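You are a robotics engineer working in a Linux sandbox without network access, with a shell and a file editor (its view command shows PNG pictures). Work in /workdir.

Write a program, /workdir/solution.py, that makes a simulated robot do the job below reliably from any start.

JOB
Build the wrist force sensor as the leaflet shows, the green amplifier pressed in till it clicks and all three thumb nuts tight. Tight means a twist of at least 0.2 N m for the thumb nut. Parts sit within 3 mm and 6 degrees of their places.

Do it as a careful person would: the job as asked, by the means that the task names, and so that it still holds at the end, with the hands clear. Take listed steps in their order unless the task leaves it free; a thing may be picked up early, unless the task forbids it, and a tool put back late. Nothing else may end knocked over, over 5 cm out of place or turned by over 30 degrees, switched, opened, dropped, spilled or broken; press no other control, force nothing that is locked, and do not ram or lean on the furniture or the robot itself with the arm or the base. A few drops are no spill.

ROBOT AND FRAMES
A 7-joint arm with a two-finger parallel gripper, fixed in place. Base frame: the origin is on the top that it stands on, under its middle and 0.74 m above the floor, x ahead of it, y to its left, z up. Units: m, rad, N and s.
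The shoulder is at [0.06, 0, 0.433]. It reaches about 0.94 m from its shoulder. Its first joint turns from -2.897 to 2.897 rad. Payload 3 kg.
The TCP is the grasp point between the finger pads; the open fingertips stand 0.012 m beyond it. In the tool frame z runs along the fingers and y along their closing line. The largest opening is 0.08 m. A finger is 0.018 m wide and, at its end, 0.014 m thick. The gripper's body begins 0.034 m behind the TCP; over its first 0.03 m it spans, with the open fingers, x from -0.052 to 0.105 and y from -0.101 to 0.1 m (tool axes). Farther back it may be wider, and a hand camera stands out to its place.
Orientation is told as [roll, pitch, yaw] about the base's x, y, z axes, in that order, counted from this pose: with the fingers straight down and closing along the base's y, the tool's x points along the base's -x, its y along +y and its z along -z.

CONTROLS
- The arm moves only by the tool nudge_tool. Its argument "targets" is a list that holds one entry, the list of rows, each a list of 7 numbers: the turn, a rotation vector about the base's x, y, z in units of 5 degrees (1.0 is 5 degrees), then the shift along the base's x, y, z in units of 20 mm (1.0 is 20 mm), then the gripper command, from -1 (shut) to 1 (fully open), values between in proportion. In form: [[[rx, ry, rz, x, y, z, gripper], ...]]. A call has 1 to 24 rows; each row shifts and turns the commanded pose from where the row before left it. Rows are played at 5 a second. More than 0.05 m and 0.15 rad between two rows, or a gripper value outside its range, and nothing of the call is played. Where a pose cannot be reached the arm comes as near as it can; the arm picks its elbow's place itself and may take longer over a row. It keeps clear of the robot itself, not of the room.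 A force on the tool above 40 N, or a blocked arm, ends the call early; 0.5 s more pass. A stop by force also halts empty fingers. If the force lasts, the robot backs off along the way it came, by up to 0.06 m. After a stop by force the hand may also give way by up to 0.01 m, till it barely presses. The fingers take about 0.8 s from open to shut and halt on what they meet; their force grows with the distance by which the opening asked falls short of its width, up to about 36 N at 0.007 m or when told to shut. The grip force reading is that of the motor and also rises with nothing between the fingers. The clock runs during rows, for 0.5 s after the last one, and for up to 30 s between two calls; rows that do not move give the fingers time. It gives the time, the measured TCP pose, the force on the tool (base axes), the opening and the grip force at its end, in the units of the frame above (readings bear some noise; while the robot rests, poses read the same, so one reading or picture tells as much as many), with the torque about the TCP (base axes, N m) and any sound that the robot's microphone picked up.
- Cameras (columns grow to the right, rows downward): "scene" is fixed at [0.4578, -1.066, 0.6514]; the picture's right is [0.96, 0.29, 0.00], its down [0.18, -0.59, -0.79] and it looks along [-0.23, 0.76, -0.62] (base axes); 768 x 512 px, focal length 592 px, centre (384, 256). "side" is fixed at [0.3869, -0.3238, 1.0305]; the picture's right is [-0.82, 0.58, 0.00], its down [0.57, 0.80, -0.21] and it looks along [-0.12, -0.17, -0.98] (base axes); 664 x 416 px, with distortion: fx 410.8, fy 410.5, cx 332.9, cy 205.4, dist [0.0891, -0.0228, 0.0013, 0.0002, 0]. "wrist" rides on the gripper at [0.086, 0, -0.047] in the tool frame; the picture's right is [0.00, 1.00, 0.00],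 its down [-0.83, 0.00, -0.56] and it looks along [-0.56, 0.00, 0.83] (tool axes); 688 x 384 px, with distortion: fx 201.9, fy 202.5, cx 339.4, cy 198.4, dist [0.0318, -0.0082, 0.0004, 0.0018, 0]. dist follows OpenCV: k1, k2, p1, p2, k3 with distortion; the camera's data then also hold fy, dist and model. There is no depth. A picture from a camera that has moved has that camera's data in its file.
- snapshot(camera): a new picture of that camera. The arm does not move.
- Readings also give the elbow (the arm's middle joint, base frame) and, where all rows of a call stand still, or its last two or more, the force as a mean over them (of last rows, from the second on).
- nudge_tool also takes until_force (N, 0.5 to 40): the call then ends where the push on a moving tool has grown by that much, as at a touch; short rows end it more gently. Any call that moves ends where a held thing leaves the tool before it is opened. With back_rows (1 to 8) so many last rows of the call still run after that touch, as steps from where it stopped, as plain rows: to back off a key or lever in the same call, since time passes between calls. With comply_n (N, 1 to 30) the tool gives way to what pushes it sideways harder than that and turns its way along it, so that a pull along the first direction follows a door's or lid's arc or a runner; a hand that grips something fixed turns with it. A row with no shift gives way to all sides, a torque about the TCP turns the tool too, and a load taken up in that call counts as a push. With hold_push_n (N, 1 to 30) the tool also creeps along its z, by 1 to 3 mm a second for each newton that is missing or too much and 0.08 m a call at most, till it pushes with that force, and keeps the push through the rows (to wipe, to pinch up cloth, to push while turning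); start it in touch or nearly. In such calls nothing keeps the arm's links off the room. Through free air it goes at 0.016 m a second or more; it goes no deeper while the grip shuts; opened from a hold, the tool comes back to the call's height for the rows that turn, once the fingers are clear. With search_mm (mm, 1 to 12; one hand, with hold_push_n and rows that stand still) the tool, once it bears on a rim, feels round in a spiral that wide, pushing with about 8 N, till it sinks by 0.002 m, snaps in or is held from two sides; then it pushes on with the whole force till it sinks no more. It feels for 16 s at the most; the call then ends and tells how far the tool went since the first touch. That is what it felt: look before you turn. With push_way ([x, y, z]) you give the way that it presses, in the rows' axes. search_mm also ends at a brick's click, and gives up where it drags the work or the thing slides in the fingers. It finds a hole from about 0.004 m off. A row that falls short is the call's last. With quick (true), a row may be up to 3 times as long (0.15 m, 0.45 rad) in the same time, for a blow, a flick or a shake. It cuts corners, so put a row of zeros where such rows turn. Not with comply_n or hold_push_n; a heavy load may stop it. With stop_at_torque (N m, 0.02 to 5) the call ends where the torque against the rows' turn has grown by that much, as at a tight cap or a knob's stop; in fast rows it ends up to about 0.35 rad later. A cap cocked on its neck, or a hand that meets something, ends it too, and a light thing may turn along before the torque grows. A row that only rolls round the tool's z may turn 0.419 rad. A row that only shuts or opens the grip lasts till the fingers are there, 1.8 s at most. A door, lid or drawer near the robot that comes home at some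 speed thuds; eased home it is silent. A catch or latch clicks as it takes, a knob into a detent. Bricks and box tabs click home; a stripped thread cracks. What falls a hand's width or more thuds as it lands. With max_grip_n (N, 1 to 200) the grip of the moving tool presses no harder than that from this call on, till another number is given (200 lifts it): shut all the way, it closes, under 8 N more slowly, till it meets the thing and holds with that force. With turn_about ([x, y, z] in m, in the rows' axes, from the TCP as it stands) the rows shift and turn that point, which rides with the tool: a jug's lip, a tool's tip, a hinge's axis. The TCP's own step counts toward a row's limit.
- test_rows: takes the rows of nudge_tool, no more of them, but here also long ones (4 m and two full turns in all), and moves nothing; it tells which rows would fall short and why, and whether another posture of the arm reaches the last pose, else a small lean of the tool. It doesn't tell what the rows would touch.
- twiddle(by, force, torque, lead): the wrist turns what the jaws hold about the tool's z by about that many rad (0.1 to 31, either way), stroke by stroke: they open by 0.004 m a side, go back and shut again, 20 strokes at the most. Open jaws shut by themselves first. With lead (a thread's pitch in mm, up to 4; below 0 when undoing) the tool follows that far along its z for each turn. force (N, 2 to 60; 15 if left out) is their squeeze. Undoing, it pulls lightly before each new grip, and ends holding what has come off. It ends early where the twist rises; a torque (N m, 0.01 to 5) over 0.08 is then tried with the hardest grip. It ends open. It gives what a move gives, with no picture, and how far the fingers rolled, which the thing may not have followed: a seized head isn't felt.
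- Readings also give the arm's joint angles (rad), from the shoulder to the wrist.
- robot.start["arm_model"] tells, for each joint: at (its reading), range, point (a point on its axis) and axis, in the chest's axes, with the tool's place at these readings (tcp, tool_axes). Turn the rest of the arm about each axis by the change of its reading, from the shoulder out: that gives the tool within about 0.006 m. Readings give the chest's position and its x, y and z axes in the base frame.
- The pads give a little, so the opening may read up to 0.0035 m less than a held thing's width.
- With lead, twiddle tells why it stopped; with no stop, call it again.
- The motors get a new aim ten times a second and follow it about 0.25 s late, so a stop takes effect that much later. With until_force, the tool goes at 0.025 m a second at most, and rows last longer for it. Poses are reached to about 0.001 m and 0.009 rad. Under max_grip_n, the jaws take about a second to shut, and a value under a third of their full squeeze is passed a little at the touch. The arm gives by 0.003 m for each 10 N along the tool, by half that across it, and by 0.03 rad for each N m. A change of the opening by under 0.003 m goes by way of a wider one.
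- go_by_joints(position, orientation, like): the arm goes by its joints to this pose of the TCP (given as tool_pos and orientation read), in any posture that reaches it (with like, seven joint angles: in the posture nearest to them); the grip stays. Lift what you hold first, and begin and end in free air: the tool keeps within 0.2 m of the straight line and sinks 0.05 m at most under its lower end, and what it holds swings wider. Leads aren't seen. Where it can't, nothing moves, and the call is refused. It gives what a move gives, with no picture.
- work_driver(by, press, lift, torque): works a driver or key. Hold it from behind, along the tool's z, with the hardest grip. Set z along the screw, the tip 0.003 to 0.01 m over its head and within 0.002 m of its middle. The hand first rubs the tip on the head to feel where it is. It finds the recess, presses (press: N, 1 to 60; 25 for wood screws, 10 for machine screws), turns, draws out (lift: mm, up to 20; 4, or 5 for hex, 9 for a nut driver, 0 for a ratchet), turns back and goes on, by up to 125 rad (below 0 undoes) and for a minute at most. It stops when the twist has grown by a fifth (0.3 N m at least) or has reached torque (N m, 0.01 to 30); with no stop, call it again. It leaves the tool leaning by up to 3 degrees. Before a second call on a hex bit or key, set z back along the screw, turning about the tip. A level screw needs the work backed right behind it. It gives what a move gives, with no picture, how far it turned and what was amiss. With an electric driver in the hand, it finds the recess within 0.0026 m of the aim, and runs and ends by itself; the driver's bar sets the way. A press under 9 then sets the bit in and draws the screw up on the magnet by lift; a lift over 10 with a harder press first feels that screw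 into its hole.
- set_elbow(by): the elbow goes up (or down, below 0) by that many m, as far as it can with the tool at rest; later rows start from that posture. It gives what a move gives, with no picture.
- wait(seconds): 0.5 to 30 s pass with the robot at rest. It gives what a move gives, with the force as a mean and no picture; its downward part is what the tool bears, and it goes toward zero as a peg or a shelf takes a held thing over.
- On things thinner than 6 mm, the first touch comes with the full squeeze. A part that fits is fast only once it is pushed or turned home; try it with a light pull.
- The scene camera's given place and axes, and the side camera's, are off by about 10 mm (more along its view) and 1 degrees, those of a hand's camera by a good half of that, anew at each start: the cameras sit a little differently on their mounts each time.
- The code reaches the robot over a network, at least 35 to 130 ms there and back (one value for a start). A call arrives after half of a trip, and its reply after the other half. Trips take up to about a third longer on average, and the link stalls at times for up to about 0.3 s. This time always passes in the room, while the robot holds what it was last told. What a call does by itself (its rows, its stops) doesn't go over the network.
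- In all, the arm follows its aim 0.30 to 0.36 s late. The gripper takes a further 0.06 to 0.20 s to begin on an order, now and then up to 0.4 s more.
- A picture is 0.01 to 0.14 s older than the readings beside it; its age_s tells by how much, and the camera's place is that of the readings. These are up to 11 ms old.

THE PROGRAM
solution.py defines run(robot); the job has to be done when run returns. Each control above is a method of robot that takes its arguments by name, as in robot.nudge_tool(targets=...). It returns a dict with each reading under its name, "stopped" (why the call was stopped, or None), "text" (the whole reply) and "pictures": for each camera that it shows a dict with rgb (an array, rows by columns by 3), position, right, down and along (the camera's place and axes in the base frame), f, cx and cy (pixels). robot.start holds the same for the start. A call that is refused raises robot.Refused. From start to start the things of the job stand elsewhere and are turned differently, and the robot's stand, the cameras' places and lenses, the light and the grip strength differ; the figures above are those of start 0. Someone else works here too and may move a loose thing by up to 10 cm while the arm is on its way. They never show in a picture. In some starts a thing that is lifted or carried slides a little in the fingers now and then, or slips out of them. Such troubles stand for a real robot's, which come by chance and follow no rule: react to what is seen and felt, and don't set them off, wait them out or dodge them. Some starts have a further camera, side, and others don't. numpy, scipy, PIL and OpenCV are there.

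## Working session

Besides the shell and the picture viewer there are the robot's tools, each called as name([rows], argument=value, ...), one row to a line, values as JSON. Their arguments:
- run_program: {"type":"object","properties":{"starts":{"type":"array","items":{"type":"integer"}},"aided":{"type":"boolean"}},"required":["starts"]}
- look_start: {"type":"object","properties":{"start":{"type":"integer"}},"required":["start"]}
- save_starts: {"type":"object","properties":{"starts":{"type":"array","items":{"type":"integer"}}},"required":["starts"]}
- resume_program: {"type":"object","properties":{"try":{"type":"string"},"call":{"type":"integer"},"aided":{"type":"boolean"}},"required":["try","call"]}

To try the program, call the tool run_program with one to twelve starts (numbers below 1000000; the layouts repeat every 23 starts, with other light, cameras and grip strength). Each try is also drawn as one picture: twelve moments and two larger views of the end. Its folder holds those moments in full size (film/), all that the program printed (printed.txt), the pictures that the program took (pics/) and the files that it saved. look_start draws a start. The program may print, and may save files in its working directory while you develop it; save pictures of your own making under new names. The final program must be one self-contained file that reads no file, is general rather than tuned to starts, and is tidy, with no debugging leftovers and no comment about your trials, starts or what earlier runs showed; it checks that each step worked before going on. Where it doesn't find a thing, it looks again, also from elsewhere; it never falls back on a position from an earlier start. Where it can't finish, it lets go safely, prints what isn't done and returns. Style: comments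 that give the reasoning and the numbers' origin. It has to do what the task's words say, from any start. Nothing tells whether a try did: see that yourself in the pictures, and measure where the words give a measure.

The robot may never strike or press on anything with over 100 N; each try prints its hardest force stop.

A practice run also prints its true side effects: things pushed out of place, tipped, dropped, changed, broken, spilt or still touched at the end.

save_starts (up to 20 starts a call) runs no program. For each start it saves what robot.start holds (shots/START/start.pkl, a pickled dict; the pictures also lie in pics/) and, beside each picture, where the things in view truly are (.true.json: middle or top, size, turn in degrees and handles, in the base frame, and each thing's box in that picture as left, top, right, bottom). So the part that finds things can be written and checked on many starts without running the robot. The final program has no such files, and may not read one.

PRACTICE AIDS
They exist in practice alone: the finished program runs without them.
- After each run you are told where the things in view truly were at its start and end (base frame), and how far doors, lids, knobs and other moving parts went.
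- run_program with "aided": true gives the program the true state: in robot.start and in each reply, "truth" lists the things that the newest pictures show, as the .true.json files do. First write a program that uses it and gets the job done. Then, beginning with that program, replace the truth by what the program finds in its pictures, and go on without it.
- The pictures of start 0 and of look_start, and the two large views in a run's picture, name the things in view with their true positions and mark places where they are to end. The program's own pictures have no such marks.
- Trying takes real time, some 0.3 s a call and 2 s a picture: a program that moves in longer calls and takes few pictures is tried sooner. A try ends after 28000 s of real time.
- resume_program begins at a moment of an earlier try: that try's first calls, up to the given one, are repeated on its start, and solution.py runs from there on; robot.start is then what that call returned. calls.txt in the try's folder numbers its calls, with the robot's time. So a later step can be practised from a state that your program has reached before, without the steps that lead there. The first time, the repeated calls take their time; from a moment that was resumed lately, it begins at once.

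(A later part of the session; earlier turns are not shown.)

```bash
cd /workdir; ls; ls src; wc -l src/*; ls runs | tail -30
```

```text
__pycache__
base.py
bench_16.pkl
bench_18.pkl
brief.py
cal.pkl
cases.pkl
cell0.pkl
cell1.pkl
dev.py
e0.txt
e1.txt
expA.py
expB.py
exph.py
final.sh
final_v1.py
geo.py
inject.py
kin.py
lib.py
mk.sh
mont.py
nud.pkl
pics
prep.py
probe_lib.py
probe_slip.py
res.sh
run_probe.py
runs
shots
show.py
slipstat.py
solution.py
src
src_v1
src_v2
src_v3
src_v4
src_v5
start0
t1.py
t10.py
t11.py
t12.py
t13.py
t14.py
t15.py
t16.py
t17.py
t18.py
t19.py
t2.py
t20.py
t21.py
t22.py
t3.py
t30.py
t31.py
t32.py
t33.py
t34.py
t35.py
t36.py
t37.py
t38.py
t39.py
t4.py
t40.py
t41.py
t42.py
t43.py
t44.py
t45.py
t46.py
t47.py
t48.py
t5.py
t50.py
t51.py
t52.py
t53.py
t54.py
t55.py
t56.py
t6.py
t7.py
t8.py
t9.py
tilts.py
v
v_amp66.png
v_cap.png
v_leaf.png
v_map19.png
v_nut88.png
v_nutmask.png
v_pose.png
x.pkl
10_head.py
15_parts.py
20_arm.py
30_view.py
35_fit.py
40_find.py
45_stray.py
50_bench.py
60_plan.py
70_build.py
   63 src/10_head.py
  142 src/15_parts.py
  292 src/20_arm.py
   94 src/30_view.py
  108 src/35_fit.py
  128 src/40_find.py
  163 src/45_stray.py
  227 src/50_bench.py
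  174 src/60_plan.py
  484 src/70_build.py
 1875 total
027_start19
027_start20
027_start7
027_start89
028_start230
028_start231
028_start232
028_start233
028_start234
028_start235
028_start236
028_start237
028_start238
028_start239
028_start240
028_start241
029_start230
029_start237
030_start0
030_start13
030_start18
030_start2
030_start4
030_start7
031_start10
031_start16
031_start21
031_start22
031_start4
031_start9
```

```bash
cd /workdir; cat src/10_head* src/15_parts* src/20_arm*
```

```text
"""Builds the wrist force sensor in the leaflet's order: amplifier, cells, caps, ring, plate, bushes, nuts.

The cameras find the flange and the parts. Each part is measured again from close by, carried low and
round the sensor, and set in by feel; then the step is checked by depth and by sight, and the amplifier
by its click. A part that gets away is looked for, stood upright on the bench and taken again. At the
end the thumb nuts are tightened in turn, till the wrist reads the twist asked at all three.
"""
from contextlib import suppress
from copy import copy
from dataclasses import dataclass
from functools import cache, cached_property
from itertools import islice

import cv2
import numpy as np
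from scipy.optimize import least_squares
from scipy.spatial.transform import Rotation

MM = 0.001
DEG = np.pi / 180
UP = np.array([0.0, 0.0, 1.0])


class Trouble(Exception):
    """The work cannot go on; the text says what is amiss."""


class Dropped(Exception):
    """The part has left the fingers."""


def wrap(angle, period=2 * np.pi):
    return (angle + period / 2) % period - period / 2


def heading(angle):
    return np.array([np.cos(angle), np.sin(angle)])


def bearing(origin, p):
    return np.arctan2(p[1] - origin[1], p[0] - origin[0])


def apart(a, b):
    """Distance in plan."""
    return float(np.hypot(a[0] - b[0], a[1] - b[1]))


def point(xy, z):
    return np.array([xy[0], xy[1], z])


def spun(yaw):
    return Rotation.from_euler("z", yaw).as_matrix()


def arc(origin, a, b, step, long_way=False):
    """Places from a to b, about step apart, that go round the origin."""
    first, turn = bearing(origin, a), wrap(bearing(origin, b) - bearing(origin, a))
    turn -= long_way * np.copysign(2 * np.pi, turn)
    radii = apart(a, origin), apart(b, origin)
    count = int(np.ceil(np.hypot(radii[1] - radii[0], max(radii) * turn) / step)) + 1
    return origin + (np.linspace(*radii, count) * heading(first + np.linspace(0, turn, count))).T


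# ---------------------------------------------------------------- the kit

# Sizes as measured in close pictures and with the fingers; heights count from the bench.
RIM_R, RIM_Z = 66 * MM, 15.5 * MM            # the flange's metal rim
DISC_R, DISC_Z = 55 * MM, 21.7 * MM          # the black disc on it
SOCKET_HALF, SOCKET_Z = 13 * MM, 26 * MM     # middle line of the cream socket's frame
STUD_CIRCLE, STUD_R, STUD_Z = 42 * MM, 4 * MM, 78 * MM
POCKET_CIRCLE = 38 * MM                      # the pockets lie midway between the studs
THIRDS = np.arange(3) * 120 * DEG
RING_WALL = 58.1 * MM                        # radius of the middle of the ring's wall
BOSS_Z, PIN_Z = 21 * MM, 25 * MM             # the tops of the plate's boss and of a cell's pin
BORE_R = 4.8 * MM                            # the holes in the plate and the bushes
NUT_HOME = 68 * MM                           # a tight nut's foot, on the bush
PITCH = 1.25                                 # mm, the usual one for the studs' 8 mm


@dataclass(frozen=True)
class Kind:
    name: str
    colour: str
    radius: float    # of the body
    height: float    # of the body, without a pin or boss
    width: float     # where the fingers take it
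    grip: float      # height of the fingertips over its foot
    entry: float     # height of its foot where it meets its place in the sensor
    seat: float      # height of its foot when it is set in


# Each grip is as low as it can be with the hand's body, which begins 46 mm behind the fingertips,
# still above the studs when the part is seated. So a cell goes by its pin.
AMPLIFIER = Kind("amplifier", "green", *np.array([12.5, 16, 21, 8.5, 26, 22]) * MM)
CELL = Kind("load cell", "metal", *np.array([12.7, 16, 8, 18, 22, 16]) * MM)
CAP = Kind("load cap", "yellow", *np.array([8.5, 11.5, 18, 3, 41, 34]) * MM)
RING = Kind("housing ring", "blue", *np.array([60.3, 30, 4.3, 20, 22, 16]) * MM)
PLATE = Kind("tool plate", "metal", *np.array([60.8, 7, 29.4, 10, 78, 46]) * MM)
BUSH = Kind("preload bush", "yellow", *np.array([9.8, 14.7, 20, 4, 78, 53]) * MM)
NUT = Kind("thumb nut", "black", *np.array([12.4, 16, 26, 4, 78, 76]) * MM)
KINDS = (AMPLIFIER, CELL, CAP, RING, PLATE, BUSH, NUT)
LARGE = (RING, PLATE)
STEPS = [(kind, number) for kind in KINDS for number in range(1 if kind in (AMPLIFIER, *LARGE) else 3)]

# Half sections, from the middle of the foot round to the top: radius and height in mm, and whether
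# the stretch up to that corner is a marking: the chip, the red band, a hole.
SECTIONS = {
    AMPLIFIER: [(0, 0, 0), (10.5, 0, 0), (10.5, 16, 0), (4.6, 16, 0), (0, 16, 1)],
    CELL: [(0, 0, 0), (12.7, 0, 0), (12.7, 9.5, 0), (12.7, 15, 1), (12, 16, 0), (4, 16, 0), (4, 25, 0), (0, 25, 0)],
    CAP: [(0, 0, 0), (4.3, 0, 1), (8.5, 0, 0), (8.5, 11.5, 0), (0, 11.5, 0)],
    RING: [(56, 0, 0), (60.3, 0, 0), (60.3, 30, 0), (56, 30, 0), (56, 0, 0)],
    PLATE: [(0, 0, 0), (60.8, 0, 0), (60.8, 7, 0), (14.7, 7, 0), (14.7, 21, 0), (0, 21, 0)],
    BUSH: [(0, 0, 0), (4.8, 0, 1), (9.8, 0, 0), (9.8, 14.7, 0), (4.8, 14.7, 0), (0, 14.7, 1)],
    NUT: [(0, 0, 0), (9, 0, 0), (9, 4, 0), (12.6, 4, 0), (12.6, 16, 0), (0, 16, 0)],
}


def rounds(kind):
    """Points round a part's axis at unit radius, and the outward direction at each."""
    count = 48 if kind in LARGE else 20
    unit = np.c_[heading((np.arange(count) + 0.5) * 2 * np.pi / count).T, np.zeros(count)]
    if kind is AMPLIFIER:   # it is square
        unit = unit / abs(unit).max(1, keepdims=True)
        return unit, np.trunc(unit * 1.01)
    return unit, unit


@cache
def skin(kind):
    """Patches of a part's surface, from the middle of its body: places, normals times area, and markings."""
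    unit, outward = rounds(kind)
    places, normals, marks = [], [], []
    for (r0, z0, _), (r1, z1, marked) in zip(SECTIONS[kind], SECTIONS[kind][1:]):
        steps = int(np.ceil(np.hypot(r1 - r0, z1 - z0) / (12 if kind in LARGE else 4)))
        for share in (np.arange(steps) + 0.5) / steps:
            r, z = r0 + share * (r1 - r0), z0 + share * (z1 - z0)
            places.append((r * unit + z * UP) * MM - kind.height / 2 * UP)
            normals.append(((z1 - z0) * outward - (r1 - r0) * UP) * 2 * np.pi * r / len(unit) / steps)
            marks += [marked] * len(unit)
    return np.concatenate(places), np.concatenate(normals), np.array(marks, bool)


@cache
def rims(kind):
    """Points on a part's round edges, without the hollow ones: places, and the normals of the faces on both sides."""
    unit, outward = rounds(kind)
    section = np.array(SECTIONS[kind] + SECTIONS[kind][1:2] * (kind is RING))[:, :2] * MM
    ways = np.diff(section, axis=0)
    edges = [[r * unit + (z - kind.height / 2) * UP, a[1] * outward - a[0] * UP, b[1] * outward - b[0] * UP]
             for (r, z), a, b in zip(section[1:], ways, ways[1:]) if a[0] * b[1] >= a[1] * b[0]]
    return np.concatenate(edges, axis=1)


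@dataclass(eq=False)
class Part:
    """A part and its pose: the middle of its body, and its axes, of which z points to its top."""
    kind: Kind
    middle: np.ndarray
    axes: np.ndarray
    detail: float = 0.0   # how large it showed when last seen, in pixels to the metre

    @property
    def xy(self):
        return self.middle[:2]

    @property
    def yaw(self):
        return bearing((0, 0), self.axes[:, 0])

    @property
    def tilt(self):
        return np.arccos(np.clip(self.axes[2, 2], -1, 1))

    @property
    def foot(self):
        return self.points[:, 2].min()

    @property
    def stands(self):
        """Whether it stands upright on the bench. No part can rest there at a small tilt."""
        return self.tilt < (5 if self.kind in LARGE else 25) * DEG and self.middle[2] < self.kind.height / 2 + 3 * MM

    @cached_property
    def points(self):
        return self.middle + np.r_[skin(self.kind)[0], rims(self.kind)[0]] @ self.axes.T

    @cached_property
    def tubes(self):
        """Upright tubes that enclose its body, and its pin or boss: place, inner and outer radius, top."""
        beyond = (self.points - self.middle) @ self.axes[:, 2] > self.kind.height / 2 + 0.1 * MM
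        tubes = []
        for points in filter(len, (self.points[~beyond], self.points[beyond])):
            xy = points[:, :2].mean(0)
            radius = np.hypot(*(points[:, :2] - xy).T)
            tubes.append((xy, radius.min() * (self.kind is RING), radius.max(), points[:, 2].max()))
        return tubes

    def moved(self, shift, turn):
        return Part(self.kind, shift + turn @ self.middle, turn @ self.axes)


def standing(kind, xy, yaw=0.0, foot=0.0):
    return Part(kind, point(xy, foot + kind.height / 2), spun(yaw))


# ---------------------------------------------------------------- the arm

FINGERS_DOWN = np.diag([-1.0, 1.0, -1.0])   # the tool's axes at orientation zero
SHOULDER = np.array([0.06, 0.0])
TIP = 12 * MM        # the fingertips stand this far beyond the TCP
TRAVEL_Z = 0.135     # TCP height at which a held part clears the studs and the robot's stand
HOVER_Z = 0.095      # TCP height at which the empty fingers just clear the studs
GATE = 0.35          # from this radius on, every posture reaches and the hand can spin freely


def attitude(yaw, lean=0.0):
    """Tool axes with a level closing line. A lean above zero raises the camera."""
    return Rotation.from_euler("yz", np.transpose([lean, yaw])).as_matrix() @ FINGERS_DOWN


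def yaw_and_lean(axes):
    yaw = np.arctan2(-axes[0, 1], axes[1, 1])
    return np.array([yaw, np.arctan2(-axes[:2, 2] @ heading(yaw), -axes[2, 2])])


def polar(p):
    return apart(p, SHOULDER), bearing(SHOULDER, p)


def gate(p, reach=GATE):
    """The nearest place, p itself or outward of it, from which the arm may travel."""
    radius, angle = polar(p)
    return point(SHOULDER + max(radius, reach) * heading(angle), p[2])


def rolled(joints):
    return abs(joints[4]) > 1.5


def over(p, joints):
    """Where the arm arrives for p. With the forearm rolled, it can come straight down anywhere."""
    above = point(p, max(p[2], TRAVEL_Z))
    return above if rolled(joints) else gate(above)


class Kinematics:
    """The arm's model, used to choose postures that stay off the joints' ends and the walls."""

    def __init__(self, start):
        model = start["arm_model"]
        chest = np.array(start["chest position"])
        self.home = np.array(model["at"])
        self.low, self.high = np.array(model["range"]).T
        self.points = np.array(model["point"]) + chest
        self.axes = np.array(model["axis"]) / np.linalg.norm(model["axis"], axis=1)[:, None]
        self.tcp = np.array(model["tcp"]) + chest
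        self.tool = np.array(model["tool_axes"]).T
        self.open_side = polar(self.tcp)[1]   # a direction in which there is room for the elbow

    def forward(self, joints):
        """TCP, tool axes, Jacobian and elbow."""
        turns = Rotation.from_rotvec(self.axes * (joints - self.home)[:, None]).as_matrix()
        rot, shift = np.eye(3), np.zeros(3)
        axes, points = [], []
        for turn, axis, p in zip(turns, self.axes, self.points):
            axes.append(rot @ axis)
            points.append(rot @ p + shift)
            shift = shift + rot @ (p - turn @ p)
            rot = rot @ turn
        tcp = rot @ self.tcp + shift
        return tcp, rot @ self.tool, np.r_[np.cross(axes, tcp - points).T, np.transpose(axes)], points[3]

    def solve(self, p, axes, seed, pull=(1, 0.2, 2, 0.2, 3, 0.2, 0.2)):
        """Joints near seed for this pose, or None. The pull tells how closely each one keeps to its seed."""
        weight = np.array([1, 1, 1, 0.2, 0.2, 0.2])
        pull = np.diag(pull) * 2e-6
        joints = np.clip(seed, self.low, self.high)
        for _ in range(40):
            at, now, jacobian, _ = self.forward(joints)
            error = weight * np.r_[p - at, Rotation.from_matrix(axes @ now.T).as_rotvec()]
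            jacobian = jacobian * weight[:, None]
            step = np.linalg.solve(jacobian.T @ jacobian + pull + (0.02 * error @ error + 1e-7) * np.eye(7),
                                   jacobian.T @ error + pull @ (seed - joints))
            joints = np.clip(joints + step / max(1, np.abs(step).max() / 0.2), self.low, self.high)
            if np.abs(step).max() < 1e-3:
                break
        return joints if np.linalg.norm(error) < 2 * MM else None

    def safe(self, joints):
        """Whether the joints are off their ends, and the elbow is over the hand or towards the open side.

        The bench may stand against a wall, 0.07 m beyond the robot's stand, and the elbow is 0.2 m thick.
        """
        tcp, _, _, elbow = self.forward(joints)
        angles = np.linspace(polar(tcp)[1], self.open_side, 5)
        aside = abs((elbow[:2] - SHOULDER) @ heading(angles + 90 * DEG)).min()
        return aside < 0.1 and min((joints - self.low).min(), (self.high - joints).min()) > 0.08

    def seed(self, p, axes):
        """Roughly the plain posture: elbow up, and the wrist on the shoulder's side of the hand."""
        angle, middle = polar(p)[1], (self.low[6] + self.high[6]) / 2
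        return np.array([angle, 0.4, 0, 2.5, 0, 0.2, middle + wrap(angle - yaw_and_lean(axes)[0] - middle)])

    def chain(self, poses, joints):
        """The joints after nudges through these poses, or None. A nudge turns the joints as little as it can."""
        for p, axes in poses:
            joints = self.solve(p, axes, joints, pull=np.zeros(7))
            if joints is None or not self.safe(joints):
                return None
        return joints

    def posture(self, places, axes):
        """Joints over the first of these places, from which nudges reach them all, or None.

        The plain posture cannot come nearer than about 0.29 m. There the forearm is rolled to put
        the wrist outside, to that side for which the last joint can make up.
        """
        plain = self.seed(places[0], axes)
        roll = 2.3 * np.sign(plain[6] - (self.low[6] + self.high[6]) / 2)
        for seed in (plain, plain + roll * np.array([0, 0, 0, 0, 1, 0, -1])):
            above = over(places[0], seed)
            joints = self.solve(above, axes, seed)
            if joints is not None and rolled(joints) == rolled(seed):
                if self.chain([(p, axes) for p in (above, *places)], joints) is not None:
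                    return joints
        return None

    def unrolled(self, joints, reach=GATE):
        """The plain posture outside this rolled one, with the hand upright and turned much the same."""
        at, axes, *_ = self.forward(joints)
        seed = self.seed(at, axes)
        seed[6] = np.clip(joints[6] + joints[4], self.low[6] + 0.3, self.high[6] - 0.3)
        return self.solve(gate(at, reach), attitude(seed[0] - seed[6]), seed)

    def legs(self, first, last):
        """Postures on the way to the last one, the farthest first, each with the share of the way that it makes.

        A long move in or out by the joints strays from its height, so no leg makes more than 0.18 m of it.
        """
        start, goal = self.forward(first)[0], self.forward(last)[0]
        (r0, b0), (r1, b1) = polar(start), polar(goal)
        plain = not rolled(first) and not rolled(last)
        for share in np.array([1, 0.5, 0.27, 0.15]) / (1 + plain * int(abs(r1 - r0) / 0.18)):
            seed = first + share * (last - first)
            via = point(SHOULDER + (r0 + share * (r1 - r0)) * heading(b0 + share * (b1 - b0)), goal[2])
            joints = self.solve(via, self.forward(seed)[1], seed) if plain and share < 1 else None
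            yield seed if joints is None else joints, share


class Arm:
    """Keeps the commanded pose (aim), as the rows of a nudge count from it."""

    def __init__(self, robot):
        self.robot = robot
        self.kinematics = Kinematics(robot.start)
        self.reading = robot.start
        self.aim, self.aim_axes = self.at, self.axes
        self.jaw = 1.0
        self.holding = None   # the width of what the fingers hold
        self.snapped = False

    @property
    def at(self):
        return np.array(self.reading["tool_pos"])

    @property
    def axes(self):
        return Rotation.from_euler("xyz", self.reading["orientation"]).as_matrix() @ FINGERS_DOWN

    @property
    def joints(self):
        return np.array(self.reading["joint angles"])

    @property
    def width(self):
        return self.reading["gripper_width"]

    @property
    def force(self):
        return np.array(self.reading.get("mean force", self.reading["ft_force"]))

    def call(self, control, **arguments):
        self.reading = getattr(self.robot, control)(**arguments)
        text = self.reading["text"]
        self.snapped |= any("heard" in line and ("snap" in line or "click" in line) for line in text.splitlines())
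        if self.reading["stopped"] or "out of reach" in text or "hold_push_n" in arguments:
            self.aim, self.aim_axes = self.at, self.axes
        if self.holding and ("left the tool" in text or self.width < 0.4 * self.holding):
            self.holding = None
            raise Dropped
        return self.reading

    def follow(self, poses, step=0.025, still=0, **options):
        """Goes straight from pose to pose, step metres a row. Tells whether it got there unhindered."""
        rows, last, last_axes = [], self.aim, self.aim_axes
        for p, axes in poses:
            shift, turn = p - last, Rotation.from_matrix(axes @ last_axes.T).as_rotvec()
            count = int(np.ceil(max(np.linalg.norm(shift) / step, np.linalg.norm(turn) / 0.13) - 0.004))
            if count:
                rows += [[*(turn / count / (5 * DEG)).tolist(), *(shift / count / 0.02).tolist(), self.jaw]] * count
                last, last_axes = p, axes
        rows += [[0.0] * 6 + [self.jaw]] * still
        for first in range(0, len(rows), 24):
            reply = self.call("nudge_tool", targets=[rows[first:first + 24]], **options)
            if reply["stopped"] or "out of reach" in reply["text"]:
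                return False
        self.aim, self.aim_axes = last, last_axes
        return True

    def move(self, p, axes=None, **options):
        start, start_axes = self.aim, self.aim_axes
        if self.follow([(p, start_axes if axes is None else axes)], **options):
            return True
        if axes is None and "on the row's line" in self.reading["text"]:   # a touch leaves the aim on that line
            way = (p - start) / np.linalg.norm(p - start)
            self.aim, self.aim_axes = start + way * ((self.at - start) @ way), start_axes
        return False

    def shift(self, by, **options):
        return self.move(self.aim + by, **options)

    def rise(self, z):
        return self.move(point(self.aim, max(self.aim[2], z)))

    def settle(self, p):
        """The joints stick, and leave the tool up to 1 mm off its aim: aim off until it is there."""
        for _ in range(4):
            if apart(p, self.at) < 0.45 * MM or np.linalg.norm(self.force) > 4:
                break
            self.shift(0.6 * point(p - self.at, 0).clip(-2 * MM, 2 * MM), still=1)

    def roll(self, angle, step, **options):
        """Turns the hand about its own z, step radians a row. Tells whether it got there unhindered."""
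        count = int(np.ceil(abs(angle) / step))
        turn = self.aim_axes[:, 2] * angle
        self.aim_axes = Rotation.from_rotvec(turn).as_matrix() @ self.aim_axes
        row = [*(turn / count / (5 * DEG)).tolist(), 0.0, 0.0, 0.0, self.jaw]
        return not self.call("nudge_tool", targets=[[row] * count], **options)["stopped"]

    def pause(self, rows=2, **options):
        return self.call("nudge_tool", targets=[[[0.0] * 6 + [self.jaw]] * rows], **options)

    def open(self, opening):
        self.holding = None
        self.jaw = float(np.clip(opening / 0.04 - 1, -1, 1))
        self.pause()

    def grip(self, force):
        self.jaw = -1.0
        self.pause(max_grip_n=force)

    def go(self, joints):
        """One move by the joints. Tells whether the robot has agreed to it."""
        p, axes, *_ = self.kinematics.forward(joints)
        orientation = Rotation.from_matrix(axes @ FINGERS_DOWN).as_euler("xyz")
        try:
            self.call("go_by_joints", position=p.tolist(), orientation=orientation.tolist(), like=joints.tolist())
        except self.robot.Refused:
            return False
        if not self.reading["stopped"]:
            self.aim, self.aim_axes = p, axes
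        return True

    def swing(self, joints):
        """Goes to this posture, keeping its height. Where a long leg is refused, shorter ones may do."""
        for _ in range(12 * (joints is not None)):
            made = next((share for leg, share in self.kinematics.legs(self.joints, joints) if self.go(leg)), None)
            if made is None or self.reading["stopped"]:
                break
            if made == 1:
                return True
        return False

    def unroll(self):
        """Brings the arm into the plain posture. Where that fails, it tries higher up and farther out."""
        for reach in GATE + np.array([0, 0.03, 0.06]):
            if not rolled(self.joints) or self.swing(self.kinematics.unrolled(self.joints, reach)):
                return True
            self.rise(TRAVEL_Z)
        return False

    def withdraw(self, z):
        """Rises to z, and goes out to the gate in the plain posture. A rolled one cannot rise far."""
        return self.rise(TRAVEL_Z) and self.unroll() and self.move(gate(point(self.aim, max(z, self.aim[2]))))

    def travel(self, p, axes, joints, z=TRAVEL_Z):
        """Goes round the robot's foot, no lower than z, to a pose in free air by the posture chosen for it."""
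        plain = self.kinematics.unrolled(joints) if rolled(joints) else joints
        if plain is None:
            return False
        place, turn, *_ = self.kinematics.forward(plain)
        z = max(z, place[2], self.aim[2])
        stages = [self.kinematics.solve(point(place, z), turn, plain)] if z > place[2] + 10 * MM else []
        stages += [plain, joints] if rolled(joints) else [plain]
        return self.withdraw(z) and all(map(self.swing, stages)) and self.move(p, axes)
```

```bash
cd /workdir; cat src/30_view.py src/35_fit.py src/40_find.py
```

```text
# ---------------------------------------------------------------- pictures

class View:
    """A picture and its camera. The mount is that camera's error: a shift and a rotation vector."""

    def __init__(self, picture, mount=(0.0,) * 6, fingertip=None):
        self.fingertip = fingertip
        self.rgb = np.asarray(picture["rgb"])[..., :3].astype(np.float32)
        self.given_place = np.array(picture["position"], float)
        axes = np.transpose([picture["right"], picture["down"], picture["along"]])
        self.given_axes = Rotation.from_matrix(axes).as_matrix()
        self.focal = np.array([picture["f"], picture.get("fy", picture["f"])])
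        self.middle = np.array([picture["cx"], picture["cy"]])
        self.distortion = np.array(picture.get("dist", [0.0] * 5), float)
        self.set_mount(mount)
        # The root evens out the grain and the contrast of edges between dark and bright things.
        self.even = cv2.GaussianBlur(np.sqrt(self.rgb * 255), (0, 0), 0.6)
        red, green, blue = cv2.split(np.log(cv2.GaussianBlur(self.rgb, (0, 0), 0.9) + 4))
        # Ratios of the channels do not change with light and shade. Counted from the bench's own
        # colour, the commonest mild green, they do not change with the camera's cast either.
        colour = np.dstack([green - (red + blue) / 2, red - blue, (red + green + blue) / 3])
        mild = colour[(abs(colour[..., 0] - 0.19) < 0.08) & (colour[..., 1] > -0.2)]
        colour -= np.median(mild, axis=0) if len(mild) > 100 else (0.17, 0.1, 4.5)
        self.green, self.warm, self.bright = cv2.split(colour)
        self.bench = (abs(self.green) < 0.075) & (self.warm > -0.14) & (self.warm < 0.2)

    @property
    def finger_row(self):
        """The hand's camera sees the hand itself from this row down."""
        return self.project(self.fingertip)[1]

    def set_mount(self, mount):
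        self.place = self.given_place + self.given_axes @ mount[:3]
        self.axes = self.given_axes @ Rotation.from_rotvec(mount[3:]).as_matrix()

    def project(self, points):
        """Pixels of these points; those behind the camera or far to its side land off the picture."""
        local = (points - self.place) @ self.axes
        x, y = np.moveaxis(local[..., :2] / np.maximum(local[..., 2:], 1e-4), -1, 0).clip(-2.3, 2.3)
        k1, k2, p1, p2, _ = self.distortion
        square = np.minimum(x * x + y * y, 5)
        gain = 1 + k1 * square + k2 * square ** 2
        return np.stack([x * gain + 2 * p1 * x * y + p2 * (square + 2 * x * x),
                         y * gain + 2 * p2 * x * y + p1 * (square + 2 * y * y)], -1) * self.focal + self.middle

    def ground(self, pixel, z):
        """Where the ray through a pixel meets the level z, or None."""
        plain = (np.array([[pixel]], float) - self.middle) / self.focal
        ray = self.axes @ np.r_[cv2.undistortPoints(plain, np.eye(3), self.distortion).ravel(), 1]
        return (self.place + ray * (z - self.place[2]) / ray[2])[:2] if ray[2] < -0.2 else None

    def inside(self, pixels):
        return np.all((pixels > 2) & (pixels < np.array(self.rgb.shape[1::-1]) - 3), axis=-1)

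    def sample(self, layer, points):
        """A layer's values at these points, zero outside the picture."""
        return read_pixels(layer, self.project(points))


def read_pixels(layer, pixels):
    grid = pixels.reshape(-1, pixels.shape[-2], 2).astype(np.float32)
    values = cv2.remap(layer.astype(np.float32, copy=False), grid, None, cv2.INTER_LINEAR)
    return values.reshape(pixels.shape[:-1] + layer.shape[2:])


def level_grid(centre, half, cell, z):
    steps = np.arange(-half, half + cell / 2, cell)
    x, y = np.meshgrid(steps + centre[0], steps + centre[1])
    return np.dstack([x, y, np.full_like(x, z)])


def flange_guesses(view, centre=SHOULDER, half=0.76):
    """The likeliest places of the flange: a dark, colourless disc with a pale middle on the bench."""
    cell = 4 * MM
    grid = level_grid(centre, half, cell, DISC_Z)

    def mean(layer, inner, outer):
        radius = np.linalg.norm(level_grid((0, 0), np.ceil(outer / cell) * cell, cell, 0), axis=2)
        kernel = (radius >= inner) & (radius <= outer)
        return cv2.filter2D(view.sample(layer, grid), -1, kernel / kernel.sum())

    grey = (view.green < -0.07) & (abs(view.warm) < 0.35)
    pale_middle = mean(view.bright, 0.009, 0.016) - mean(view.bright, 0.02, 0.028)
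    dark = mean(view.bright, 0.078, 0.1) - mean(view.bright, 0.02, 0.05)
    score = (np.minimum(mean(grey, 0, 0.06), mean(view.bench, 0.078, 0.1))
             + 0.5 * pale_middle.clip(-0.5, 0.5) + 0.5 * dark.clip(-0.5, 0.3))
    guesses = []
    while len(guesses) < 3 and score.max() > 0.55:
        best = grid.reshape(-1, 3)[score.argmax()]
        guesses.append((float(score.max()), best[:2]))
        score[np.linalg.norm(grid - best, axis=2) < 0.09] = 0
    return guesses


# An outline is a table of points on level edges: x, y, z, the outward direction, and the kind of edge.
ANY, BRIGHT_OUTSIDE, LINE = range(3)


def circle(centre, radius, z, kind=ANY, angles=np.arange(0, 360, 10) * DEG):
    return np.column_stack(np.broadcast_arrays(centre[0] + radius * np.cos(angles),
                                               centre[1] + radius * np.sin(angles), z, angles, kind))


def far_arc(view, centre, radius, z, kind=ANY):
    """The side of a top edge that is seen against the background."""
    away = np.arctan2(centre[1] - view.given_place[1], centre[0] - view.given_place[0])
    return circle(centre, radius, z, kind, away + np.linspace(-100, 100, 26) * DEG)


def square(centre, half, z, yaw, kind=ANY):
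    sides = np.repeat(yaw + np.arange(4) * 90 * DEG, 7)
    along = np.tile(np.linspace(-0.7, 0.7, 7), 4) * half
    outline = circle(centre, half, z, kind, sides)
    outline[:, :2] += (along * heading(sides + 90 * DEG)).T
    return outline


def flange_outline(view, centre, yaw):
    return np.concatenate([square(centre, SOCKET_HALF, SOCKET_Z, yaw, LINE),
                           far_arc(view, centre, DISC_R, DISC_Z, BRIGHT_OUTSIDE), far_arc(view, centre, RIM_R, RIM_Z)])


def find_edges(view, outline, reach):
    """Looks reach pixels to either side of each point. Gives the edge's pixels, normals, and which count."""
    pixels = view.project(outline[:, :3])
    along = view.project(outline[:, :3] + np.c_[heading(outline[:, 3] + 90 * DEG).T, 0 * outline[:, 3]] * 1e-4)
    along = (along - pixels) / np.maximum(np.linalg.norm(along - pixels, axis=1), 1e-9)[:, None]
    normals = along[:, ::-1] * (-1, 1)
    steps = np.arange(-reach - 2, reach + 2.1, 0.5)
    lines = pixels[:, None] + steps[:, None] * normals[:, None]
    profile = np.mean([read_pixels(view.even, lines + k * along[:, None]) for k in (-1, 0, 1)], axis=0)
    rise = profile[:, 5:-1] - profile[:, 1:-5]
    ridge = (2 * profile[:, 3:-3] - profile[:, :-6] - profile[:, 6:]).mean(2)
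    kind = outline[:, 4:]
    score = np.select([kind == ANY, kind == LINE], [np.sqrt((rise ** 2).mean(2)), ridge], rise.mean(2))
    best = score.argmax(1).clip(1, score.shape[1] - 2)
    before, peak, after = (score[np.arange(len(best)), best + k] for k in (-1, 0, 1))
    offset = steps[3:-3][best] + 0.25 * (before - after) / np.minimum(before - 2 * peak + after, -1e-6)
    good = (peak > 5) & (peak >= np.maximum(before, after)) & view.inside(pixels)   # the grain is about 2
    return pixels + offset[:, None] * normals, normals, good


def fit(views, shape, guess, spread, reaches):
    """Fits shape(values, view), an outline, to the edges in the views, searching ever more narrowly.

    spread is how far each value may be off its guess. Gives the values, and the share of the
    outline that lies on an edge.
    """
    values, spread = np.array(guess, float), np.array(spread, float)
    for reach in reaches:
        edges = [find_edges(view, shape(values, view), reach) for view in views]

        def misses(trial):
            outlines = (shape(trial, view)[:, :3] for view in views)
            return np.concatenate([((view.project(outline) - pixels) * normals).sum(1)[good]
                                   for view, outline, (pixels, normals, good) in zip(views, outlines, edges)]
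                                  + [0.2 * (trial - guess) / spread])

        values = least_squares(misses, values, loss="cauchy", f_scale=reach / 6, x_scale=spread, max_nfev=10).x
    on_edge = (abs(misses(values)[:-len(values)]) < 0.8).sum()
    return values, on_edge / max(1, sum(view.inside(edge[0]).sum() for view, edge in zip(views, edges)))


def calibrate(views, guess):
    """Measures the flange and the error of the hand camera's mount together, from views all round.

    Gives the flange's centre, the direction of the stud that the socket faces, and the mount.
    """
    spots = [flange_guesses(view, guess, 0.14) for view in views]
    sights = [(view, view.project(point(spot[0][1], DISC_Z))) for view, spot in zip(views, spots) if spot]
    if len(sights) < 3:
        raise Trouble("the flange is not to be seen")
    spread = np.r_[[6 * MM] * 3, [DEG] * 3, 0.1, 0.1]   # the mount's error as the robot's data give it

    def rough(values):
        for view in views:
            view.set_mount(values[:6])
        return np.concatenate([view.project(point(values[6:], DISC_Z)) - pixel for view, pixel in sights]
                              + [2 * values[:6] / spread[:6]])

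    def paleness(centre, yaw):
        """The socket's frame repeats every 90 degrees, the pockets and studs every 120: one yaw suits them all."""
        pockets = [circle(centre + POCKET_CIRCLE * heading(yaw + turn + 60 * DEG), 7 * MM, DISC_Z - 3 * MM)
                   for turn in THIRDS]
        studs = [circle(centre + STUD_CIRCLE * heading(yaw + turn), STUD_R / 2, STUD_Z) for turn in THIRDS]
        outlines = square(centre, SOCKET_HALF, SOCKET_Z, yaw), np.concatenate(pockets), np.concatenate(studs)
        return sum(view.sample(view.bright, outline[:, :3]).mean() for view in views for outline in outlines)

    def shape(values, view):
        view.set_mount(values[:6])
        return flange_outline(view, values[6:8], values[8])

    start = least_squares(rough, np.r_[np.zeros(6), guess], loss="cauchy", f_scale=3, x_scale=spread).x
    yaw = max(np.arange(0, 360, 3) * DEG, key=lambda yaw: paleness(start[6:], yaw))
    values, share = fit(views, shape, np.r_[start, yaw], np.r_[spread, 1], (5, 3, 2, 2))
    if share < 0.5:
        raise Trouble("the flange is not to be seen")
    # The edges leave a quarter turn open. Only now are the views exact enough to settle that safely.
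    centre = values[6:8]
    return centre, max(values[8] + np.arange(4) * 90 * DEG, key=lambda yaw: paleness(centre, yaw)), values[:6]


# ---------------------------------------------------------------- finding the parts

def silhouette(view, xy, *rings):
    """The picture's outline of a round thing, given as (radius, z) rings."""
    edges = np.concatenate([circle(xy, *ring)[::2, :3] for ring in rings])
    return cv2.convexHull(view.project(edges).astype(np.float32))


def top_face(kind, xy):
    """Points on a part's top that show its colour."""
    return circle(xy, {RING: RING_WALL, PLATE: 28 * MM}.get(kind, 0.7 * kind.radius), kind.height)[:, :3]


def centroid(polygon):
    moments = cv2.moments(polygon)
    return np.array([moments["m10"], moments["m01"]]) / max(moments["m00"], 1e-9)


def colour_masks(view):
    """The pixels of each colour of part. The limits lie midway between that colour and the bench's."""
    black = (view.bright < -1.0) & (view.green < 0.05) | (view.bright < -0.5) & (view.green < -0.06)
    return {"green": (view.green > 0.17) & (view.warm < 0.1),
            "metal": (view.green < -0.07) & ((view.bright > -0.5) | (view.warm > 0.3)),
            "yellow": (view.warm > 0.6) & (view.green > -0.15),
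            "blue": view.warm < -0.5,
            "black": black & (abs(view.warm) < 0.25)}


def match_blob(view, mask, blob, kind):
    """The part of this kind whose silhouette the blob is, or None."""
    rings = [(kind.radius, 0), (kind.radius, kind.height)]
    if kind is CELL:   # its foot is lost in the shade, and its pin stands out
        rings = [(kind.radius, 7 * MM), rings[1], (2.5 * MM, PIN_Z)]
    pixel = centroid(blob)
    xy = seen = view.ground(pixel, kind.height / 2)
    for _ in range(2):   # perspective shifts a large silhouette's centroid off its middle
        if xy is None or polar(xy)[0] > 0.9:
            return None
        shape = silhouette(view, xy, *rings)
        back = view.ground(centroid(shape), kind.height / 2)
        xy = None if back is None else xy + seen - back
    common = cv2.intersectConvexConvex(shape, blob)[0]
    if xy is None or common < 0.65 * (cv2.contourArea(shape) + cv2.contourArea(blob) - common):
        return None
    rim = shape[:, 0] - pixel
    size = np.linalg.norm(rim, axis=1, keepdims=True)
    top = top_face(kind, xy)
    # Pictures on the leaflet have the same colours, but no bench round them.
    if read_pixels(view.bench, pixel + rim * (1.2 + 3 / size)).mean() < 0.55 or view.sample(mask, top).mean() < 0.8:
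        return None
    if kind in (CAP, BUSH):   # both are yellow, but only a bush has a dark hole on top
        hole = view.sample(view.bright, circle(xy, 2 * MM, kind.height)[:, :3]).min()
        if (hole < np.median(view.sample(view.bright, top)) - 0.45) != (kind is BUSH):
            return None
    return Part(kind, point(xy, kind.height / 2), np.eye(3), size.min() / kind.radius)


def find_parts(view, hidden):
    """The loose parts that stand wholly in view, outside the hidden pixels."""
    parts = []
    border = cv2.dilate(hidden.astype(np.uint8), np.ones((3, 3)))
    for colour, mask in colour_masks(view).items():
        kinds = [kind for kind in KINDS if kind.colour == colour]
        mask = cv2.morphologyEx((mask & ~hidden).astype(np.uint8), cv2.MORPH_CLOSE, np.ones((3, 3)))
        for contour in cv2.findContours(mask, cv2.RETR_LIST, cv2.CHAIN_APPROX_NONE)[0]:
            whole = view.inside(contour[:, 0]).all() and not border[contour[:, 0, 1], contour[:, 0, 0]].any()
            if whole and cv2.contourArea(contour, oriented=True) < -8:
                corners = contour + np.array([[-0.4, 0], [0.4, 0], [0, -0.4], [0, 0.4]])   # pixels have a width
                blob = cv2.convexHull(corners.reshape(-1, 2).astype(np.float32))
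                parts += filter(None, (match_blob(view, mask.astype(np.float32), blob, kind) for kind in kinds))
    return parts


def outline_of(kind, view, xy, yaw, swell, foot=0.0):
    """The edges that show well in any light. Blur makes a thing look larger or smaller by the swell."""
    top = foot + kind.height
    if kind is AMPLIFIER:   # its top, and the chip on it
        return np.concatenate([square(xy, 9.9 * MM + swell, top, yaw), square(xy, 4.6 * MM, top, yaw, BRIGHT_OUTSIDE)])
    if kind is CELL:
        return circle(xy, kind.radius + swell, top)
    outline = [far_arc(view, xy, kind.radius + swell, top)]
    if kind is BUSH:
        outline.append(circle(xy, BORE_R, top, BRIGHT_OUTSIDE)[::2])
    if kind is RING:
        inner = far_arc(view, xy, 2 * RING_WALL - kind.radius - swell, top)
        outline.append(circle(xy, 2 * RING_WALL - kind.radius - swell, top, ANY, inner[:, 3] + np.pi))
    if kind is PLATE:
        outline += [circle(xy + STUD_CIRCLE * heading(yaw + turn), BORE_R, top, BRIGHT_OUTSIDE)[::3] for turn in THIRDS]
        outline.append(circle(xy, 3.7 * MM, foot + BOSS_Z, BRIGHT_OUTSIDE)[::3])
    return np.concatenate(outline)


def measure(view, part):
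    """The standing part as its edges in a close view place it, or None if it is not there."""
    kind, xy = part.kind, part.xy

    def suits(yaw):
        if kind is AMPLIFIER:   # a square reaches farthest at its corners
            corners = circle(xy, 11.5 * MM, kind.height, ANY, yaw + np.arange(45, 360, 90) * DEG)
            return view.sample(view.green, corners[:, :3]).sum()
        holes = [circle(xy + STUD_CIRCLE * heading(yaw + turn), 3 * MM, kind.height) for turn in THIRDS]
        return -view.sample(view.bright, np.concatenate(holes)[:, :3]).sum()

    yaw = max(np.arange(0, 120, 2) * DEG, key=suits) if kind in (AMPLIFIER, PLATE) else 0.0
    values, share = fit([view], lambda v, view: outline_of(kind, view, v[:2], v[2], v[3]),
                        [*xy, yaw, 0], [5 * MM, 5 * MM, 0.3, 0.3 * MM], (5, 3, 2))
    return standing(kind, values[:2], values[2]) if share > 0.55 else None


def plate_in_hand(view, held, tcp, axes):
    """The held plate, given in the tool's frame, with the turn about its own axis that this view shows."""
    def outline(values, view):
        turned = Part(PLATE, held.middle, held.axes @ spun(values[3]))
        plate = turned.moved(np.r_[values[0], 0, values[1]], Rotation.from_euler("y", values[2]).as_matrix())
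        plate, top = plate.moved(tcp, axes), PLATE.height / 2
        front = bearing((0, 0), plate.axes.T @ (view.place - plate.middle))
        flank = np.linspace(25, 100, 14) * DEG
        edges = [circle((0, 0), PLATE.radius, top, ANY, front + np.r_[flank, -flank])]
        edges += [circle(STUD_CIRCLE * heading(turn), BORE_R, top, BRIGHT_OUTSIDE)[::2] for turn in shown]
        edges = np.concatenate(edges + [circle((0, 0), 3.7 * MM, BOSS_Z - top, BRIGHT_OUTSIDE)[::3]])
        return np.c_[plate.middle + edges[:, :3] @ plate.axes.T, edges[:, 3] + plate.yaw, edges[:, 4]]

    shown = [turn for turn in THIRDS if held.axes[0, :2] @ heading(turn) > -0.2]   # the holes on the camera's side
    values, share = fit([view], outline, np.zeros(4), [2 * MM, 2 * MM, 3 * DEG, 6 * DEG], (12, 6, 3, 2))
    P('RES in hand', np.round(values[:2] * 1000, 1), np.round(values[2:] / DEG, 1), round(share, 2))  #DEV
    return Part(PLATE, held.middle, held.axes @ spun(values[3])) if share > 0.5 else held
```

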